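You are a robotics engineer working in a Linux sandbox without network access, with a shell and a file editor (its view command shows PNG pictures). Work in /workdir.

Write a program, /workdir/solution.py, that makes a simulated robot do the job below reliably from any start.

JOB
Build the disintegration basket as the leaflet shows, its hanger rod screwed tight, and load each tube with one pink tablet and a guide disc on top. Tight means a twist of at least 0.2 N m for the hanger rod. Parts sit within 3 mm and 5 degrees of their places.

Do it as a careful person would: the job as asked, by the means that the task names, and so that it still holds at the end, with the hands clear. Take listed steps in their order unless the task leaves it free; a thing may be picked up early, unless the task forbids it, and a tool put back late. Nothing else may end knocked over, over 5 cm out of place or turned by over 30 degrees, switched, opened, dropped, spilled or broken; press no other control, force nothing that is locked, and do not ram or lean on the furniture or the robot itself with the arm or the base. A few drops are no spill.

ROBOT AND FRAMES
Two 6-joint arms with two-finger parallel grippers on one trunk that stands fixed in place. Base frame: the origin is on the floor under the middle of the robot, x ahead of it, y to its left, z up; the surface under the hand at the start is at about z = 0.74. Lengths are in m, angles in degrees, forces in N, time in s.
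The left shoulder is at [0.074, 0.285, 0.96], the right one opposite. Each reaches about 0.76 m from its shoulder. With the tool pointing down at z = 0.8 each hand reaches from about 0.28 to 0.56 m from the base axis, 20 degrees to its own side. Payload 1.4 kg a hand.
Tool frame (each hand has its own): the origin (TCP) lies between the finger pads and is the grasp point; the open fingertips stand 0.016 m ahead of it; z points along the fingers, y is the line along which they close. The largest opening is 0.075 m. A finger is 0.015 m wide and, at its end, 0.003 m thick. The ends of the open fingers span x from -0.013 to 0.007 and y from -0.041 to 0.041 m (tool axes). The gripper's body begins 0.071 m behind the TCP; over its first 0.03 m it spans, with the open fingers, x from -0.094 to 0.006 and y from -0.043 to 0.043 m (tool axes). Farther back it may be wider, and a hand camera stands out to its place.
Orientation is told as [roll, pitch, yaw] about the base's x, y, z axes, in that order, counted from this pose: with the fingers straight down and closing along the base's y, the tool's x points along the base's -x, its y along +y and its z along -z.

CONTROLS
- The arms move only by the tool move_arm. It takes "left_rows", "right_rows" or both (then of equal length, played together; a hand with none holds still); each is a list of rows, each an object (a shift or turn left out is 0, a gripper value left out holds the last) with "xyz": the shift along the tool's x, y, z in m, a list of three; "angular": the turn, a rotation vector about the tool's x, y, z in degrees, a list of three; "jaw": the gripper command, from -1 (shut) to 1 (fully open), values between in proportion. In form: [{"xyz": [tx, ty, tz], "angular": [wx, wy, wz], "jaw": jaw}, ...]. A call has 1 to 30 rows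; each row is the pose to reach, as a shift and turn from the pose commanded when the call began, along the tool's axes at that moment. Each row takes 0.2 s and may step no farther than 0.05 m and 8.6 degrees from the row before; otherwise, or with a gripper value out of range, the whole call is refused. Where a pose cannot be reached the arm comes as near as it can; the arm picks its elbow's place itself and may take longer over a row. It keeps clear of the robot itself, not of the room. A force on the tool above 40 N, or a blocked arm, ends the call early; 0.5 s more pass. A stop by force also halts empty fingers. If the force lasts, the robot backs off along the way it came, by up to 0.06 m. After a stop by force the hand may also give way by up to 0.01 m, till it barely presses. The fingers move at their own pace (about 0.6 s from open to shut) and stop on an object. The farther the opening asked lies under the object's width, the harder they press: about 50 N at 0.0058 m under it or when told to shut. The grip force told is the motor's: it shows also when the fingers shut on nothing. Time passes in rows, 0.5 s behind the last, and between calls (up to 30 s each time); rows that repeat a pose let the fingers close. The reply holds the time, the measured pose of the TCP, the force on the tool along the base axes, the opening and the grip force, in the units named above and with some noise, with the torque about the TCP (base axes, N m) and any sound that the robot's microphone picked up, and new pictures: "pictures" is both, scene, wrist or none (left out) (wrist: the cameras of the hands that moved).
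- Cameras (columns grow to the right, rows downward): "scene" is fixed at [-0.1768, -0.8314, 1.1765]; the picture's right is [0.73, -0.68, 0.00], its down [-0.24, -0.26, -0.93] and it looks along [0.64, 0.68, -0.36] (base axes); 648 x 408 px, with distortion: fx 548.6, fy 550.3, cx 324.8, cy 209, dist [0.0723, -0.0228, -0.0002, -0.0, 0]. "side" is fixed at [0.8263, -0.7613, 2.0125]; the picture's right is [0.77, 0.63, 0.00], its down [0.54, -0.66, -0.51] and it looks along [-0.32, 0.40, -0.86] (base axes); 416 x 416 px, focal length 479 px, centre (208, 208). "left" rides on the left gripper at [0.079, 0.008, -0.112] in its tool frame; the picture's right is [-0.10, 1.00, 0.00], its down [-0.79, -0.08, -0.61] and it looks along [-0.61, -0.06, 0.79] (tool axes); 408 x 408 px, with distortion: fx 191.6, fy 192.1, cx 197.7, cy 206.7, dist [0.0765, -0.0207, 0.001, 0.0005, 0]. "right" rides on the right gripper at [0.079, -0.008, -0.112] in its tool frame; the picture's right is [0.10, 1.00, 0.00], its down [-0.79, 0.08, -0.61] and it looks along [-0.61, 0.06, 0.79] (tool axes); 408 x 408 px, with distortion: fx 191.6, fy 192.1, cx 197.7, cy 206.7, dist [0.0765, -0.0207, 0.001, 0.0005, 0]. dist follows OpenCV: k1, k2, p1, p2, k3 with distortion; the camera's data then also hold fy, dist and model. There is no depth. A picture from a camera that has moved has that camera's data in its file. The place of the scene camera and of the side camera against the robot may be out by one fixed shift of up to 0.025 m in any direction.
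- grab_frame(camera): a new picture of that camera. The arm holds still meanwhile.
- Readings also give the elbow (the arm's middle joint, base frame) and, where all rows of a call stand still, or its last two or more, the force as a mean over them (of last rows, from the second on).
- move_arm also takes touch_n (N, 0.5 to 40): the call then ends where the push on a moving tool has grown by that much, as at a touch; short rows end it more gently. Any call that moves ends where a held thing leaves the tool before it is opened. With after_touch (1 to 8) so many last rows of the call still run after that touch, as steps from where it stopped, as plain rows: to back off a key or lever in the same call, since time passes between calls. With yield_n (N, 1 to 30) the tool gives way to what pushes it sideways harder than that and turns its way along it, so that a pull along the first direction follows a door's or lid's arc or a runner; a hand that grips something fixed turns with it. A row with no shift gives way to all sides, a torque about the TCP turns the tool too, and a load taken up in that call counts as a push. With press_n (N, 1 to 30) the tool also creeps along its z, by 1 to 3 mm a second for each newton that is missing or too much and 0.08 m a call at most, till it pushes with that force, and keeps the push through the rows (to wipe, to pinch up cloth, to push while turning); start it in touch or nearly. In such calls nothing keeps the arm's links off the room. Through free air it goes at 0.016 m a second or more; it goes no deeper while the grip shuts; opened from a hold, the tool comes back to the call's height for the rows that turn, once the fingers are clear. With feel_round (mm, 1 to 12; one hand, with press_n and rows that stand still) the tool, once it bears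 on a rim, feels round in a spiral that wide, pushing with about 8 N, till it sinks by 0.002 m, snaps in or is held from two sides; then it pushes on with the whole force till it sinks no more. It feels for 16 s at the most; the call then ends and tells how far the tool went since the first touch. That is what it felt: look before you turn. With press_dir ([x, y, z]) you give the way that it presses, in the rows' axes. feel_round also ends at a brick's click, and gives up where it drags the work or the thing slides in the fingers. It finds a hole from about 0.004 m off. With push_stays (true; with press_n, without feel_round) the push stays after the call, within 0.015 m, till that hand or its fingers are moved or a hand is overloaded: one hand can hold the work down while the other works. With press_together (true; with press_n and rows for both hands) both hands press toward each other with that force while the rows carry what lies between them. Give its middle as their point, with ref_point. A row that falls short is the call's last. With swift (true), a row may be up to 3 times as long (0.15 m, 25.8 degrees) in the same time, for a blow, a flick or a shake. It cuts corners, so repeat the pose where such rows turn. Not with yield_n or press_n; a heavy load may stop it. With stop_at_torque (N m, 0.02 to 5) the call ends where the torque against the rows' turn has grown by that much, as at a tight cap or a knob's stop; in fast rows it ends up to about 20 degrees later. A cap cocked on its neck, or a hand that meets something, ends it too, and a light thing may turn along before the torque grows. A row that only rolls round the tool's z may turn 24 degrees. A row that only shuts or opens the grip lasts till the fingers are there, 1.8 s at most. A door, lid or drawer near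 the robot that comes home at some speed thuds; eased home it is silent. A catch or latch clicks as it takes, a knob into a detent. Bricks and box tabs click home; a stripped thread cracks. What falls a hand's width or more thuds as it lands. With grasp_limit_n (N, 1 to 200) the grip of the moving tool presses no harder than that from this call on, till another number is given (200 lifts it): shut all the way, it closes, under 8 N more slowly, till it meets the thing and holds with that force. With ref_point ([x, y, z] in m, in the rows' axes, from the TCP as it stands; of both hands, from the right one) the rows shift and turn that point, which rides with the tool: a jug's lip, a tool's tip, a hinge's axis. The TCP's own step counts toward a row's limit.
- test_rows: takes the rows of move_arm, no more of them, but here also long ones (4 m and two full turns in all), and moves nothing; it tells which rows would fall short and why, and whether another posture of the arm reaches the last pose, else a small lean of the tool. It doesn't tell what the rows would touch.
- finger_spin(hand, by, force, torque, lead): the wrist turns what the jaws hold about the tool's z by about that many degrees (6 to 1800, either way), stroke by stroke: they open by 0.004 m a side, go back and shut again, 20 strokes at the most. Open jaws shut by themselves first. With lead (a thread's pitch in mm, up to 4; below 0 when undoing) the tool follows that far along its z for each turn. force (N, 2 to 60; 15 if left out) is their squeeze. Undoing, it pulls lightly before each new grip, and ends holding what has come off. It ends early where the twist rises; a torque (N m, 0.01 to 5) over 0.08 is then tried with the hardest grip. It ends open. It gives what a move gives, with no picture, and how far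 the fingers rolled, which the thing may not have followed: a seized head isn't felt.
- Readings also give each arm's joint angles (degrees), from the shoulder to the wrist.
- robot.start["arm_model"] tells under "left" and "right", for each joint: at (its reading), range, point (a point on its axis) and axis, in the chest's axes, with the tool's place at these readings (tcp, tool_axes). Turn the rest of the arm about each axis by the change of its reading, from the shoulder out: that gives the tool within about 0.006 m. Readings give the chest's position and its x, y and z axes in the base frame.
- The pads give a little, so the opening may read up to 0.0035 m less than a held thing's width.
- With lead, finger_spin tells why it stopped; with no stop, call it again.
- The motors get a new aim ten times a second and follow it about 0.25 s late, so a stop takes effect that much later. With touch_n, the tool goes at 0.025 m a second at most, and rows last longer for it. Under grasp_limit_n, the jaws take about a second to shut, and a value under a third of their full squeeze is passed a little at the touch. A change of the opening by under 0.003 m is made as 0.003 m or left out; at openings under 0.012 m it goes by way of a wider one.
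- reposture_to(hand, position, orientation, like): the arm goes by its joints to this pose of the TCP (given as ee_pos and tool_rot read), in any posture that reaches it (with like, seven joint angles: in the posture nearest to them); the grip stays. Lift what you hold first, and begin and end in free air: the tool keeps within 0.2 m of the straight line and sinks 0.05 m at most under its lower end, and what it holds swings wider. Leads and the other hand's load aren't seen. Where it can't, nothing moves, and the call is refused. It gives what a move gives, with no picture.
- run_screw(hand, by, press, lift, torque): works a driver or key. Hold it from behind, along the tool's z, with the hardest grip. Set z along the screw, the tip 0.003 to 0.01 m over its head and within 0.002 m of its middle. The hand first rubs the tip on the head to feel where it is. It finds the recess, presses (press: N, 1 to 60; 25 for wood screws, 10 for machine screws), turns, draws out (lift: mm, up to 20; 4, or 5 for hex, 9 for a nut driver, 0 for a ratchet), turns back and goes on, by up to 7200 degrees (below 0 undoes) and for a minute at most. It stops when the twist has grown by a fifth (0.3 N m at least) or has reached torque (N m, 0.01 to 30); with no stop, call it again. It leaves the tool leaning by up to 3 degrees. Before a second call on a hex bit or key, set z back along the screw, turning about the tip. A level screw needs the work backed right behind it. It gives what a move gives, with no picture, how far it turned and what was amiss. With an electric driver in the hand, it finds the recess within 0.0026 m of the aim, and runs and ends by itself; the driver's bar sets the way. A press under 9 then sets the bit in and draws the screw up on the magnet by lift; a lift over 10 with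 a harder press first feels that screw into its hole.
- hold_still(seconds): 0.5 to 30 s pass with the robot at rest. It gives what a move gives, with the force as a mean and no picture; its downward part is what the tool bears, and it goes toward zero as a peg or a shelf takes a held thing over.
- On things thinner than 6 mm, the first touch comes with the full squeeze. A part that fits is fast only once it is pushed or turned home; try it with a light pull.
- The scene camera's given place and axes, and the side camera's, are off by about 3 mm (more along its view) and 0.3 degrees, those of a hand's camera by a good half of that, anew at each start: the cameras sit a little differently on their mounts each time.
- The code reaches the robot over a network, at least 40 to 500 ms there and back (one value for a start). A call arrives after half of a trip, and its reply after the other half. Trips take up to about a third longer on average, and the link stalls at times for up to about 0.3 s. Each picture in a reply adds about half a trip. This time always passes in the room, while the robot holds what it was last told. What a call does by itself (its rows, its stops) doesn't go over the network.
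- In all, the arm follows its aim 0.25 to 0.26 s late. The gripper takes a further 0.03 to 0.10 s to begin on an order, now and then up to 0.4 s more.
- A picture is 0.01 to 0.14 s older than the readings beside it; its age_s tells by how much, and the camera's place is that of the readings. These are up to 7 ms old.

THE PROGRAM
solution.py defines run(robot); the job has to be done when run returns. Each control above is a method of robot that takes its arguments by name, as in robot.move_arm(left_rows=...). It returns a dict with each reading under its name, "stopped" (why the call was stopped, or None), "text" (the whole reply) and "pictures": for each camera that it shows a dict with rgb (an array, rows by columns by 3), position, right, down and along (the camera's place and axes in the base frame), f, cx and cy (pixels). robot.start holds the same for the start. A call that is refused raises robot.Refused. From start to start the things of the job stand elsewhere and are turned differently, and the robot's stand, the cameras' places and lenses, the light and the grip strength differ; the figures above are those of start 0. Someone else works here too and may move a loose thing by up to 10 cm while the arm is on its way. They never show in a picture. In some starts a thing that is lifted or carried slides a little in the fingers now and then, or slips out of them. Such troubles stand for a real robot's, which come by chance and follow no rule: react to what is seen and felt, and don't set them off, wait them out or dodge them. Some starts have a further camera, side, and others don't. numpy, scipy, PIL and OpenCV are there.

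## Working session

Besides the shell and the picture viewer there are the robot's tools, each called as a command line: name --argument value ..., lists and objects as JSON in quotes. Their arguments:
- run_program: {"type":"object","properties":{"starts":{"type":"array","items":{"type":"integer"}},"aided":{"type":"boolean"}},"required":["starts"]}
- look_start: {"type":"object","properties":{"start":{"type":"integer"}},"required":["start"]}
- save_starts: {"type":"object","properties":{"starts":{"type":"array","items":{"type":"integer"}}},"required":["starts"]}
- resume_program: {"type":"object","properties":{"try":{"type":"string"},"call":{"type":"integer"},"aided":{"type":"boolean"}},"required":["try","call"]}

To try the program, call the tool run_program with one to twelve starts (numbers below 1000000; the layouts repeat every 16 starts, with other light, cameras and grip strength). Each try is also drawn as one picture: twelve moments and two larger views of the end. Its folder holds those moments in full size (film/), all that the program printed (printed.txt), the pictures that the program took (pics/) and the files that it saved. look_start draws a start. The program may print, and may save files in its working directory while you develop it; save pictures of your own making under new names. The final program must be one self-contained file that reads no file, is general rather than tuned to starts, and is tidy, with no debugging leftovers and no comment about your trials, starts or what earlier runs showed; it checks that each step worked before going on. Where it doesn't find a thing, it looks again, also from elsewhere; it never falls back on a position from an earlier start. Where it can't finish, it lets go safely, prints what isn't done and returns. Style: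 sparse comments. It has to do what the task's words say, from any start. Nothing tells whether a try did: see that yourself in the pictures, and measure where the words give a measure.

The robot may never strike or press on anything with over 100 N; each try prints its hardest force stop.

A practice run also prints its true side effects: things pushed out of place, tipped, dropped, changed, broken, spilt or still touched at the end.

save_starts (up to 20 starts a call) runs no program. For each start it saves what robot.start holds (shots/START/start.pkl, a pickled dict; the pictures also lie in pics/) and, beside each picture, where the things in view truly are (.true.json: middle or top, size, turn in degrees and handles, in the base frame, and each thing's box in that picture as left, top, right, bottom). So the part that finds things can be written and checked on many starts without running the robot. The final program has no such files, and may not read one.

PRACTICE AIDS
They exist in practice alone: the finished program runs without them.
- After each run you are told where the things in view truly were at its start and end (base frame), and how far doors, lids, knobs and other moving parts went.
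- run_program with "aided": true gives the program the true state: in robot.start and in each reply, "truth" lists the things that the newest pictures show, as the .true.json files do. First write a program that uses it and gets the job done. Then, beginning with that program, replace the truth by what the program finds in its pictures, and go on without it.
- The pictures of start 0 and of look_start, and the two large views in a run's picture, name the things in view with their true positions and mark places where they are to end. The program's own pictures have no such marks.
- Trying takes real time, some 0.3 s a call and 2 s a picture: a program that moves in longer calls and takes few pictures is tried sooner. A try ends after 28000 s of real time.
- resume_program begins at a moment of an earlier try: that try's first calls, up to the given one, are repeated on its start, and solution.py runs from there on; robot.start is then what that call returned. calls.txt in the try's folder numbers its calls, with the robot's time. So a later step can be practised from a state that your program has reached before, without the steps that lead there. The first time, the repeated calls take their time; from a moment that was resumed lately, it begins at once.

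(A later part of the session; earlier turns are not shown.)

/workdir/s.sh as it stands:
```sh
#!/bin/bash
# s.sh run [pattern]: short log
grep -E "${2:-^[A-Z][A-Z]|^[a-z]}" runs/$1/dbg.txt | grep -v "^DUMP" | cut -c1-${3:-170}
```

```bash
cd /workdir; ./s.sh 032_start37 "^[A-Z][A-Z]|^[a-z]|DOWN" 170 | grep -v STROKE; echo; ./s.sh 032_start36 "^[A-Z][A-Z]|^[a-z]|DOWN|hole" 170 | grep -v STROKE
```

```text
calibration 21 [1.7 0.7 0.9 1.8 1.8 2.3 0.8 1.  0.9 1.8 1.5 1.3 0.7 1.9 1.6 0.7 0.9 1.2 0.7 1.4 0.9] [ 0.55 -0.06 -0.  ] [array([ 0.22, -0.24,  0.2 ,  1.33,  0.14,  0.08]
tube [(0.66, 665, -143, 778), (0.63, 741, 157, 752), (0.6, 580, 341, 778), (0.58, 374, -90, 778), (0.54, 709, 23, 753), (0.45, 433, 54, 778)]
top plate [(0.97, 470, 267, 748)]
rod [(0.85, 653, -273, 759), (0.34, 909, -321, 761), (0.31, 518, -221, 761)]
tablet [(0.99, 349, -412, 743), (0.96, 370, -475, 742), (0.94, 406, -366, 743), (0.9, 372, -235, 743), (0.6, 476, -59, 746), (0.52, 714, -256, 743), (0.45, 356, -386, 750
disc [(0.99, 537, -447, 757), (0.98, 544, -355, 757), (0.93, 553, -217, 757), (0.6, 537, -396, 758), (0.54, 545, -308, 758), (0.52, 549, -262, 758)]
DRAG tablet [ 714.26 -256.28  743.03] 0 inf ()
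FETCH tablet [ 714.26 -256.28  743.03] None call 31
DRAG tablet [ 714.26 -256.28  743.03] 0 inf ()
FETCH tablet [ 714.26 -256.28  743.03] None call 31
DRAG tablet [475.57 -58.61 743.1 ] 78 6.038043477901484 ('right', array([-16.67,  24.94,   0.  ]), array([ 27.23,  44.69,  96.6 ,  10.71, -13.26, -21.4 ]), 31)
FETCH tablet [475.57 -58.61 743.1 ] ('right', 10.1, 30, 30) call 31
TUBE 4 [709.42  22.58 752.67] None call 62
DRAG tube [709.42  22.58 752.67] 18 12.893564538870496 ('left', array([-74.71,  -6.64,   0.  ]), array([-26.53,  80.64,  44.33,  -1.6 ,  -1.13,  72.93]), 57)
FETCH tube [709.42  22.58 752.67] None call 62
tube [(0.68, 664, -143, 778), (0.64, 740, 157, 752), (0.6, 579, 341, 778), (0.6, 655, 21, 752), (0.59, 373, -90, 779), (0.55, 433, 54, 778), (0.22, 607, 347, 751)]
top plate [(0.97, 470, 268, 749), (0.21, 586, -337, 751)]
rod [(0.87, 653, -273, 758), (0.44, 889, -280, 762), (0.31, 493, -218, 760)]
tablet [(1.0, 349, -412, 744), (0.99, 370, -474, 743), (0.97, 371, -235, 744), (0.97, 406, -366, 744), (0.49, 396, -165, 747), (0.53, 714, -256, 744)]
disc [(0.99, 553, -217, 757), (0.97, 550, -263, 757), (0.96, 540, -401, 756), (0.94, 537, -447, 756), (0.94, 547, -309, 757), (0.93, 543, -355, 757), (0.33, 405, -361, 74
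TUBE 4 [655.14  21.09 753.02] None call 94
DRAG tube [655.14  21.09 753.02] 20 40.7885457731294 ('right', array([  8.45, -74.52,  -0.  ]), array([ 34.82,  75.22,  51.44,  -1.03,  -2.58, -59.78]), 55)
FETCH tube [655.14  21.09 753.02] None call 94
tube [(0.74, 664, -143, 778), (0.67, 741, 157, 752), (0.63, 678, -29, 752), (0.63, 373, -90, 778), (0.61, 579, 341, 778), (0.54, 433, 54, 778)]
top plate [(0.96, 470, 268, 749)]
rod [(0.85, 653, -272, 758), (0.39, 907, -284, 760), (0.32, 856, -275, 760)]
tablet [(0.99, 371, -235, 744), (0.98, 370, -475, 743), (0.96, 349, -412, 743), (0.89, 406, -366, 743), (0.64, 396, -165, 747), (0.45, 715, -257, 742)]
disc [(0.99, 547, -309, 756), (0.96, 540, -401, 756), (0.95, 550, -263, 757), (0.94, 544, -355, 757), (0.94, 537, -447, 756), (0.92, 554, -217, 757), (0.29, 367, -232, 74
TUBE 4 [678.04 -28.75 752.77] None call 123
DRAG tube [678.04 -28.75 752.77] 26 37.84603880558172 ('left', array([-12.87,  58.6 ,   0.  ]), array([-32.91,  81.1 ,  42.29,  -1.51,   8.16,  64.37]), 58)
FETCH tube [678.04 -28.75 752.77] None call 123
tube [(0.72, 665, -143, 777), (0.65, 741, 157, 752), (0.65, 685, 8, 751), (0.61, 579, 341, 778), (0.55, 373, -90, 779), (0.54, 433, 54, 778)]
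top plate [(0.97, 470, 267, 749)]
rod [(0.88, 653, -272, 758), (0.46, 910, -278, 760), (0.3, 516, -222, 759)]
tablet [(0.96, 372, -236, 743), (0.95, 371, -475, 742), (0.94, 407, -366, 742), (0.9, 350, -412, 742), (0.66, 395, -165, 748), (0.62, 715, -256, 743)]
disc [(1.0, 537, -447, 756), (0.99, 544, -355, 757), (0.98, 547, -309, 757), (0.97, 540, -401, 757), (0.93, 554, -217, 756), (0.92, 550, -263, 756), (0.19, 800, -308, 745
TUBE 4 [685.33   7.62 753.41] None call 154
DRAG tube [685.33   7.62 753.41] 22 10.56831359382684 ('left', array([-43.53, -11.41,   0.  ]), array([-27.56,  74.69,  53.99,  -1.72,   1.76,  77.41]), 53)
FETCH tube [685.33   7.62 753.41] None call 154
tube [(0.72, 664, -143, 778), (0.66, 740, 157, 752), (0.64, 657, 1, 752), (0.62, 579, 341, 779), (0.62, 373, -90, 779), (0.6, 433, 54, 779), (0.26, 606, 349, 752)]
top plate [(0.98, 470, 267, 748)]
rod [(0.8, 652, -272, 759), (0.42, 871, -275, 760), (0.27, 493, -223, 760)]
tablet [(0.98, 349, -413, 742), (0.97, 370, -475, 742), (0.96, 371, -235, 743), (0.91, 406, -366, 743), (0.59, 397, -165, 746), (0.55, 715, -256, 744)]
disc [(0.99, 537, -447, 756), (0.98, 547, -309, 756), (0.97, 553, -217, 757), (0.97, 544, -355, 756), (0.97, 550, -263, 757), (0.92, 540, -401, 756)]
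TUBE 4 [656.96   1.08 753.02] None call 184
DRAG tube [656.96   1.08 753.02] 22 40.077336792250534 ('left', array([-5.53, 29.49,  0.  ]), array([-32.59,  71.25,  61.08,  -9.3 ,   4.37,  56.76]), 57)
FETCH tube [656.96   1.08 753.02] None call 184
tube [(0.72, 665, -143, 777), (0.64, 740, 157, 752), (0.56, 578, 341, 780), (0.55, 373, -90, 779), (0.64, 661, 23, 750), (0.53, 433, 54, 778)]
top plate [(0.96, 470, 268, 749)]
rod [(0.77, 654, -273, 758), (0.44, 909, -291, 760), (0.27, 493, -219, 761)]
tablet [(0.99, 349, -412, 742), (0.98, 370, -474, 743), (0.93, 371, -235, 744), (0.89, 406, -366, 742), (0.61, 396, -165, 747), (0.54, 718, -257, 741)]
disc [(0.94, 540, -401, 756), (0.94, 554, -217, 756), (0.94, 552, -263, 754), (0.94, 544, -355, 756), (0.92, 537, -447, 756), (0.91, 547, -309, 757)]
TUBE 4 [660.87  23.03 752.9 ] None call 215
DRAG tube [660.87  23.03 752.9 ] 20 41.01474378740327 ('right', array([ 11.25, -89.29,  -0.  ]), array([ 36.53,  80.36,  39.89,   9.06,   3.26, -68.79]), 51)
FETCH tube [660.87  23.03 752.9 ] None call 215
tube [(0.72, 665, -143, 777), (0.67, 741, 158, 751), (0.61, 690, -46, 751), (0.61, 579, 341, 778), (0.58, 373, -90, 778), (0.57, 433, 54, 778), (0.16, 641, -144, 778)]
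top plate [(0.97, 470, 268, 748)]
rod [(0.86, 653, -272, 758), (0.42, 907, -288, 760), (0.3, 512, -223, 760)]
tablet [(0.98, 349, -413, 742), (0.96, 407, -366, 741), (0.94, 371, -476, 741), (0.91, 372, -236, 742), (0.58, 397, -165, 746), (0.63, 715, -256, 742)]
disc [(0.99, 540, -401, 756), (0.98, 537, -447, 756), (0.97, 544, -355, 756), (0.96, 554, -217, 756), (0.96, 547, -309, 756), (0.95, 550, -263, 756)]
TUBE 4 [690.01 -46.2  752.72] None call 245
DRAG tube [690.01 -46.2  752.72] 25 15.495331080442666 ('right', array([-25.22,  70.63,   0.  ]), array([ 24.06,  76.29,  49.85,   6.66,  14.6 , -77.91]), 49)
FETCH tube [690.01 -46.2  752.72] None call 245
tube [(0.72, 664, -143, 777), (0.71, 739, 158, 753), (0.63, 578, 341, 779), (0.59, 673, 12, 752), (0.57, 433, 54, 778), (0.53, 373, -90, 778), (0.28, 606, 350, 751)]
top plate [(0.96, 470, 267, 748)]
rod [(0.82, 652, -273, 759), (0.39, 871, -275, 760), (0.31, 517, -221, 759)]
tablet [(0.88, 371, -475, 742), (0.88, 407, -366, 741), (0.86, 371, -235, 743), (0.81, 350, -413, 742), (0.55, 396, -165, 747)]
disc [(0.97, 538, -447, 756), (0.95, 550, -263, 757), (0.92, 541, -401, 756), (0.92, 553, -217, 757), (0.91, 544, -355, 756), (0.89, 547, -309, 757), (0.27, 405, -361, 74
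tube [(0.67, 665, -143, 777), (0.66, 741, 157, 752), (0.61, 579, 341, 779), (0.58, 433, 54, 778), (0.52, 673, 12, 751), (0.52, 373, -90, 778)]
top plate [(0.95, 470, 267, 748)]
rod [(0.78, 652, -273, 759), (0.35, 909, -282, 760), (0.33, 494, -223, 760)]
tablet [(0.82, 372, -236, 742), (0.79, 406, -366, 742), (0.77, 349, -413, 742), (0.76, 370, -476, 741), (0.61, 396, -165, 746)]
disc [(0.99, 550, -263, 757), (0.95, 547, -309, 757), (0.95, 553, -217, 757), (0.92, 544, -355, 756), (0.85, 537, -447, 756), (0.85, 540, -401, 756), (0.3, 404, -360, 745
TUBE 4 [673.12  11.74 752.87] None call 294
DRAG tube [673.12  11.74 752.87] 20 10.82032574487988 ('left', array([-28.35,  -9.82,   0.  ]), array([-28.44,  76.11,  45.22,  10.24,  -3.87,  57.26]), 49)
FETCH tube [673.12  11.74 752.87] None call 294
tube [(0.76, 665, -143, 777), (0.65, 740, 157, 752), (0.61, 579, 341, 779), (0.57, 373, -90, 778), (0.62, 661, 7, 751), (0.51, 433, 54, 778)]
top plate [(0.96, 470, 267, 749)]
rod [(0.85, 654, -273, 758), (0.47, 908, -276, 760), (0.25, 478, -433, 761)]
tablet [(1.0, 406, -366, 743), (0.99, 370, -474, 743), (0.97, 349, -412, 743), (0.95, 372, -235, 743), (0.56, 397, -165, 746), (0.64, 716, -256, 742)]
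disc [(1.0, 537, -447, 756), (0.99, 540, -401, 757), (0.99, 547, -309, 757), (0.99, 544, -355, 757), (0.94, 554, -217, 757), (0.91, 550, -263, 757), (0.25, 799, -298, 744
TUBE 4 [740.26 157.48 752.66] None call 325
DRAG tube [740.26 157.48 752.66] 0 inf ()
FETCH tube [740.26 157.48 752.66] ('left', 16.3, 52, 39) call 325
SETBACK the tube is not where it was call 328
tube [(0.71, 665, -143, 777), (0.61, 373, -90, 778), (0.59, 579, 341, 779), (0.67, 741, 157, 751), (0.55, 433, 54, 778), (0.58, 661, 7, 751)]
top plate [(0.96, 470, 268, 749)]
rod [(0.85, 652, -273, 759), (0.42, 908, -284, 760), (0.32, 844, -276, 760)]
tablet [(1.0, 349, -412, 743), (1.0, 371, -235, 743), (0.98, 370, -475, 742), (0.96, 406, -366, 743), (0.57, 395, -165, 747), (0.45, 715, -257, 742)]
disc [(0.99, 540, -401, 756), (0.99, 544, -355, 756), (0.97, 537, -447, 756), (0.97, 550, -263, 757), (0.95, 553, -217, 757), (0.95, 547, -309, 757), (0.26, 406, -361, 74
TUBE 4 [740.64 157.36 752.63] None call 344
DRAG tube [740.64 157.36 752.63] 0 inf ()
FETCH tube [740.64 157.36 752.63] ('left', 16.4, 45, 48) call 344
TUBE 4 [373.41 -90.03 778.8 ] ('right', 3.3, True, 35, 35) call 369
TUBE 5 [432.78  54.   778.94] ('right', 6.2, True, 40, 40) call 399
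TUBE 0 [372.59 344.64 779.  ] ('left', 3.5, True, 35, 35) call 472
TUBE 1 [ 664.51 -143.22  778.89] ('right', 4.3, True, 40, 40) call 512
TUBE 2 [578.8  340.71 778.91] ('left', 5.8, True, 40, 40) call 549
TUBE 3 [660.71   7.18 752.65] ('left', 12.7, False, 49, 40) call 598
TUBE 3 [371.95 179.64 779.  ] ('right', 5.9, True, 40, 40) call 622
TOP PLATE 0 [469.73 267.59 749.06] ('left', 4.3, True, 35, 35) call 673
ROD 0 [ 652.58 -272.6   830.  ] ('right', 5.0, True, 35, 35) call 702
TABLET 2 [ 406.14 -365.82  743.18] ('right', 4.3, True, 30, 30) call 811
  DOWN 0.21 0.01 [-1.13  1.24 96.29] [('tablet', 0.763)]
SETBACK the tablet has missed its tube call 835
tablet [(0.97, 371, -235, 743), (0.91, 371, -474, 743), (0.89, 350, -412, 742), (0.66, 397, -165, 747), (0.44, 715, -257, 743)]
disc [(0.98, 547, -309, 756), (0.97, 550, -263, 756), (0.95, 553, -217, 757), (0.93, 544, -355, 756), (0.91, 540, -401, 756), (0.89, 537, -447, 756)]
tablet [(0.88, 371, -235, 742), (0.82, 370, -475, 741), (0.8, 349, -412, 742), (0.71, 395, -165, 747), (0.7, 714, -257, 742)]
disc [(0.98, 547, -309, 756), (0.98, 553, -217, 756), (0.96, 550, -263, 756), (0.92, 544, -355, 756), (0.89, 540, -401, 756), (0.88, 537, -447, 755)]
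  DOWN 0.07 0.01 [-2.61 -0.42 98.28] []
  DOWN 0.08 0.01 [-2.28  0.52 93.38] []
  DOWN 0.17 0.02 [-1.86  0.4  89.16] [('tablet', 0.763)]
  DOWN 0.06 0.1 [ -0.45   1.39 161.59] []
  DOWN 0.08 0.02 [ -2.38   1.8  162.05] []
  DOWN 0.07 0.02 [ -0.99   1.57 115.52] []
TABLET 1 [ 394.97 -164.56  743.11] ('left', 4.8, True, 30, 30) call 876
SETBACK the tablet was missed call 892
tablet [(1.0, 349, -413, 743), (0.98, 372, -236, 743), (0.96, 370, -475, 743), (0.81, 715, -257, 743), (0.42, 394, -165, 742)]
disc [(0.99, 544, -355, 757), (0.97, 541, -401, 756), (0.97, 550, -263, 756), (0.96, 554, -217, 756), (0.94, 547, -309, 756), (0.93, 538, -448, 756), (0.31, 349, -407, 74
tablet [(0.95, 371, -236, 743), (0.92, 349, -413, 742), (0.9, 370, -475, 743), (0.77, 715, -257, 743), (0.41, 393, -165, 741)]
disc [(0.98, 541, -401, 756), (0.98, 550, -263, 757), (0.96, 554, -217, 757), (0.95, 538, -448, 756), (0.94, 545, -356, 755), (0.87, 547, -309, 756), (0.24, 348, -407, 74
  DOWN 0.06 0.35 [ 2.35  2.11 95.99] []
  DOWN 0.05 0.37 [  4.34   2.02 150.08] []
  DOWN 0.3 0.01 [  2.42   3.25 157.04] [('tablet', 0.763)]
  DOWN 0.02 0.01 [  2.97   2.29 120.97] []
  DOWN 0.04 0.01 [  2.61   4.96 107.1 ] []
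  DOWN 0.06 0.01 [  3.11   1.34 102.38] []
TABLET 3 [ 349.21 -413.    743.2 ] ('right', 5.0, True, 30, 30) call 931
  DOWN 0.43 0.01 [-0.03  3.29 93.02] []
TABLET 1 [ 371.38 -235.78  743.02] ('right', 5.1, True, 30, 30) call 957
  DOWN 0.4 0.02 [-1.68  1.25 95.93] [('tablet', 0.763)]
TABLET 5 [ 370.15 -475.24  743.24] ('right', 5.3, True, 30, 30) call 978
  DOWN 0.51 0.02 [ -1.15   2.26 104.62] [('tablet', 0.847)]
TABLET 0 [ 393.5  -165.32  743.21] ('right', 5.8, True, 30, 30) call 1003
SETBACK the tablet is not where it was call 1009
tablet [(0.79, 715, -257, 743), (0.4, 391, -164, 743)]
disc [(1.0, 537, -447, 756), (0.99, 550, -263, 756), (0.96, 544, -355, 757), (0.95, 540, -401, 756), (0.94, 547, -309, 757), (0.94, 553, -217, 757)]
TABLET 0 [ 390.99 -163.53  743.22] ('right', 5.8, True, 30, 30) call 1025
SETBACK the tablet is not where it was call 1027
tablet [(0.71, 715, -257, 743), (0.4, 393, -165, 742)]
disc [(0.99, 547, -309, 756), (0.98, 550, -263, 756), (0.97, 544, -355, 756), (0.96, 537, -447, 756), (0.96, 553, -217, 757), (0.96, 540, -401, 756)]
TABLET 0 [ 392.64 -165.33  743.18] ('right', 6.6, True, 35, 35) call 1043
DRAG tablet [ 392.64 -165.33  743.18] 126 4.708236332740563 ('right', array([-5.85, 29.42,  0.  ]), array([ 22.71,  29.05, 122.81,   6.4 ,   0.83,  -8.66]), 22)
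FETCH tablet [ 392.64 -165.33  743.18] None call 1043
tablet [(0.85, 715, -257, 742), (0.62, 390, -159, 745)]
disc [(0.98, 544, -355, 757), (0.96, 547, -309, 757), (0.95, 541, -401, 756), (0.94, 537, -447, 756), (0.92, 553, -217, 757), (0.92, 550, -263, 757)]
TABLET 0 [ 389.97 -158.7   743.07] ('right', 5.8, True, 30, 30) call 1073
SETBACK the tablet was missed call 1086
tablet [(0.58, 715, -256, 743), (0.44, 390, -158, 744)]
disc [(0.97, 547, -309, 756), (0.97, 550, -263, 756), (0.97, 545, -356, 754), (0.96, 540, -402, 757), (0.96, 554, -217, 757), (0.94, 537, -447, 757)]
TABLET 0 [ 389.91 -158.23  743.2 ] ('right', 6.2, True, 30, 30) call 1102
SETBACK the tablet was missed call 1116
tablet [(0.74, 715, -256, 743), (0.45, 397, -160, 741)]
disc [(0.99, 544, -355, 756), (0.98, 541, -401, 756), (0.97, 547, -309, 756), (0.95, 550, -263, 756), (0.95, 537, -448, 756), (0.94, 553, -217, 757)]
TABLET 0 [ 397.45 -159.74  743.11] ('right', 5.9, True, 30, 30) call 1132
SETBACK the tablet was missed call 1146
tablet [(0.86, 715, -257, 742), (0.55, 397, -157, 742)]
disc [(0.98, 540, -401, 757), (0.96, 543, -355, 757), (0.96, 554, -217, 757), (0.95, 550, -263, 757), (0.95, 547, -309, 757), (0.94, 537, -447, 756)]
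TABLET 0 [ 715.3  -256.64  743.13] None call 1162
DRAG tablet [ 715.3  -256.64  743.13] 29 10.468821839642178 ('right', array([-11.71,  58.85,   0.  ]), array([  3.79,  77.93,  36.97,  22.42,  -2.73, -14.71]), 43)
FETCH tablet [ 715.3  -256.64  743.13] ('right', 11.2, 43, 43) call 1162
SETBACK the tablet is not where it was call 1164
tablet [(0.37, 714, -257, 743), (0.56, 395, -159, 742)]
disc [(0.98, 551, -263, 755), (0.98, 547, -309, 756), (0.96, 541, -402, 756), (0.96, 544, -355, 756), (0.96, 554, -217, 756), (0.96, 538, -448, 756)]
TABLET 0 [ 395.06 -158.55  743.07] ('right', 6.1, True, 30, 30) call 1180
SETBACK the tablet was missed call 1194
tablet [(0.91, 715, -257, 743), (0.63, 401, -158, 741)]
disc [(0.98, 543, -355, 757), (0.97, 537, -448, 756), (0.96, 550, -263, 756), (0.94, 554, -217, 756), (0.94, 547, -310, 756), (0.94, 540, -401, 756)]
TABLET 0 [ 715.06 -256.58  743.14] None call 1210
DRAG tablet [ 715.06 -256.58  743.14] 27 10.603558923455424 ('right', array([-33.33,  49.89,   0.  ]), array([  9.34,  79.49,  36.44,  20.29,  17.59, -15.49]), 47)
FETCH tablet [ 715.06 -256.58  743.14] None call 1210
SETBACK the tablet is not where it was call 1213
tablet [(0.66, 715, -257, 742), (0.61, 401, -158, 741)]
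disc [(0.98, 537, -447, 757), (0.97, 540, -401, 757), (0.96, 547, -309, 757), (0.96, 550, -263, 757), (0.96, 553, -217, 757), (0.96, 544, -355, 757)]
TABLET 0 [ 400.65 -157.97  743.05] ('right', 6.1, True, 30, 30) call 1229
SETBACK the tablet was missed call 1243
tablet [(0.64, 403, -155, 739), (0.66, 716, -257, 742), (0.23, 404, -172, 741), (0.15, 385, -158, 742)]
disc [(0.98, 550, -263, 757), (0.98, 547, -309, 757), (0.97, 544, -355, 756), (0.97, 537, -447, 756), (0.96, 540, -401, 756), (0.95, 553, -217, 757)]
TABLET 0 [ 402.64 -155.19  743.1 ] ('right', 7.0, True, 35, 35) call 1259
DRAG tablet [ 402.64 -155.19  743.1 ] 134 4.745319297316561 ('right', array([-5.85, 29.42,  0.  ]), array([ 24.83,  36.33, 108.65,  21.33,   3.48,  -8.72]), 14)
FETCH tablet [ 402.64 -155.19  743.1 ] None call 1259
tablet [(0.76, 715, -257, 742), (0.57, 402, -155, 741), (0.24, 404, -172, 742), (0.18, 386, -158, 742)]
disc [(0.99, 540, -401, 756), (0.98, 547, -309, 757), (0.98, 544, -355, 757), (0.96, 537, -447, 756), (0.93, 553, -217, 757), (0.92, 550, -263, 756)]
TABLET 0 [ 402.14 -154.86  743.21] ('right', 5.8, True, 30, 30) call 1289
SETBACK the tablet is not where it was call 1295
tablet [(0.33, 404, -172, 742), (0.49, 716, -257, 742), (0.53, 402, -155, 740), (0.22, 386, -158, 742)]
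disc [(0.99, 540, -401, 756), (0.99, 547, -309, 757), (0.98, 544, -355, 756), (0.98, 550, -263, 757), (0.95, 553, -217, 757), (0.95, 537, -447, 756)]
tablet [(0.7, 714, -257, 744), (0.7, 403, -155, 739), (0.21, 403, -172, 742)]
disc [(0.99, 547, -309, 757), (0.98, 544, -355, 756), (0.96, 550, -263, 757), (0.96, 540, -401, 756), (0.92, 554, -217, 757), (0.92, 537, -447, 756)]
TABLET 0 [ 402.72 -155.15  743.15] ('right', 6.2, True, 30, 30) call 1328
SETBACK the tablet is not where it was call 1329
tablet [(0.84, 715, -256, 743), (0.24, 404, -172, 740), (0.57, 403, -155, 740)]
disc [(0.98, 537, -447, 756), (0.98, 540, -401, 756), (0.97, 547, -309, 757), (0.97, 544, -355, 757), (0.94, 554, -217, 757), (0.9, 550, -263, 757)]
tablet [(0.73, 715, -257, 742), (0.6, 402, -155, 740)]
disc [(0.99, 540, -401, 756), (0.97, 537, -447, 756), (0.92, 550, -263, 757), (0.92, 544, -355, 756), (0.89, 553, -217, 757), (0.86, 547, -309, 757)]
TABLET 0 [ 402.2  -154.91  743.11] ('right', 6.1, True, 30, 30) call 1362
SETBACK the tablet is not where it was call 1363
tablet [(0.85, 715, -257, 742), (0.67, 403, -155, 740)]
disc [(1.0, 537, -447, 756), (0.99, 544, -355, 756), (0.99, 540, -401, 756), (0.97, 547, -309, 756), (0.97, 550, -263, 757), (0.96, 553, -217, 757)]
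TABLET 0 [ 402.53 -154.87  743.1 ] ('right', 6.1, True, 30, 30) call 1379
SETBACK the tablet is not where it was call 1385

calibration 21 [2.4 2.4 1.5 1.6 1.3 1.1 2.1 1.3 1.1 1.  1.2 3.  1.1 1.4 1.6 1.1 1.  1.  1.2 1.1 0.9] [0.5  0.24 0.  ] [array([-0.18,  0.25, -0.13,  0.74, -1.26,  1.75]), 
tube [(0.57, 395, 507, 779), (0.56, 672, 380, 778), (0.54, 555, 351, 778), (0.54, 622, 251, 778), (0.52, 612, 182, 779), (0.5, 353, 392, 779), (0.21, 693, 389, 755)]
top plate [(0.88, 360, 254, 748)]
rod [(0.86, 654, 48, 759), (0.25, 818, -57, 760), (0.22, 765, -49, 760)]
tablet [(0.89, 547, -10, 744), (0.88, 335, -67, 745), (0.85, 398, 10, 752), (0.78, 316, -98, 745), (0.73, 455, -206, 744), (0.57, 454, -275, 743)]
disc [(0.95, 466, 21, 757), (0.95, 455, 112, 757), (0.94, 472, -24, 758), (0.94, 461, 67, 757), (0.86, 478, -70, 757), (0.86, 484, -115, 757)]
TUBE 4 [352.68 392.06 778.86] ('left', 3.1, True, 35, 35) call 33
TUBE 5 [395.07 506.7  778.78] ('left', 4.3, True, 0, 0) call 62
TUBE 3 [555.07 351.09 778.78] ('left', 3.7, True, 30, 30) call 88
TUBE 2 [612.35 182.06 778.82] ('left', 3.4, True, 31, 30) call 128
TUBE 1 [621.73 251.01 778.79] ('left', 5.2, True, 30, 30) call 162
TUBE 0 [671.61 380.01 779.02] ('left', 6.0, True, 40, 40) call 191
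TOP PLATE 0 [359.77 253.93 749.14] ('left', 3.2, True, 30, 30) call 243
ROD 0 [653.9   48.08 830.  ] ('left', 6.9, True, 45, 45) call 277
TABLET 4 [335.04 -67.33 743.15] ('left', 4.0, True, 15, 15) call 417
  DOWN 0.51 0.02 [  1.43   1.74 100.85] [('tablet', 0.763)]
TABLET 5 [315.98 -97.5  743.07] ('left', 4.2, True, 15, 15) call 437
  DOWN 0.47 0.01 [-0.45  2.66 94.09] [('tablet', 0.763)]
TABLET 1 [546.56 -10.2  743.11] ('left', 4.7, True, 30, 30) call 459
  DOWN 0.43 0.01 [-0.84  0.92 98.28] [('tablet', 0.763)]
TABLET 2 [ 454.88 -206.29  743.21] ('left', 6.9, True, 40, 40) call 482
  DOWN 0.45 0.01 [  0.41   1.42 100.82] [('tablet', 0.763)]
TABLET 0 [ 453.64 -274.95  743.17] ('left', 10.2, True, 50, 50) call 506
  DOWN 0.43 0.01 [-1.08  3.66 94.13] []
TABLET 3 [397.7   10.43 749.22] ('left', 11.6, True, 50, 50) call 540
DRAG tablet [397.7   10.43 749.22] 70 5.454872108996215 ('left', array([-16.67,  24.94,   0.  ]), array([-36.99,  36.09, 111.97,   2.55,  12.9 ,   6.39]), 32)
FETCH tablet [397.7   10.43 749.22] None call 540
tablet [(0.52, 395, 19, 753)]
disc [(0.96, 466, 21, 758), (0.95, 461, 67, 757), (0.93, 455, 112, 757), (0.93, 472, -24, 758), (0.91, 478, -70, 758), (0.9, 484, -116, 757)]
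TABLET 3 [395.07  19.42 749.21] ('left', 12.4, True, 50, 50) call 573
DRAG tablet [395.07  19.42 749.21] 70 5.250282921310163 ('left', array([-16.67,  24.94,   0.  ]), array([-38.  ,  40.1 , 101.02,  19.01,   7.89,   3.41]), 22)
FETCH tablet [395.07  19.42 749.21] None call 573
tablet [(0.89, 372, 34, 744)]
disc [(0.96, 466, 21, 758), (0.94, 461, 67, 757), (0.9, 484, -116, 757), (0.89, 472, -25, 758), (0.88, 455, 112, 757), (0.86, 478, -70, 758)]
TABLET 3 [372.47  34.18 743.1 ] ('left', 7.0, True, 35, 35) call 605
  DOWN 0.5 0.02 [ 0.54 -0.88 94.1 ] [('tablet', 0.763)]
DISC 3 [455.1  112.12 758.83] ('left', 4.0, True, 0, 0) call 627
  DOWN 0.05 0.29 [ 2.34 -1.07 97.93] [('e disc', 0.771), ('tablet', 0.763)]
DISC 0 [460.8   66.63 758.86] ('left', 4.3, True, 0, 0) call 656
  DOWN 0.03 0.35 [-0.58 -0.39 93.23] [('e disc', 0.771)]
DISC 4 [466.3   20.86 758.89] ('left', 4.6, True, 10, 10) call 701
  DOWN 0.05 0.37 [  0.95   1.22 101.1 ] [('tablet', 0.763), ('e disc', 0.771)]
DISC 5 [472.22 -24.63 758.92] ('left', 5.1, True, 15, 15) call 738
  DOWN 0.03 0.4 [ 0.37  1.29 93.8 ] [('tablet', 0.763), ('e disc', 0.771)]
DISC 1 [477.88 -70.15 758.79] ('left', 6.3, True, 25, 25) call 776
  DOWN 0.04 0.01 [  0.21   0.07 103.22] [('tablet', 0.763), ('e disc', 0.839)]
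  hole 0.017 0.14 8 [-0.39  0.12 -1.9 ] [(0.839, 12)]
  DOWN 0.02 0.25 [ -0.86   0.16 103.65] [('tablet', 0.763), ('e disc', 0.771)]
DISC 2 [ 484.26 -115.62  758.89] ('left', 6.8, True, 30, 30) call 841
  DOWN 0.04 0.36 [-1.21 -0.68 99.75] [('e disc', 0.771)]
```

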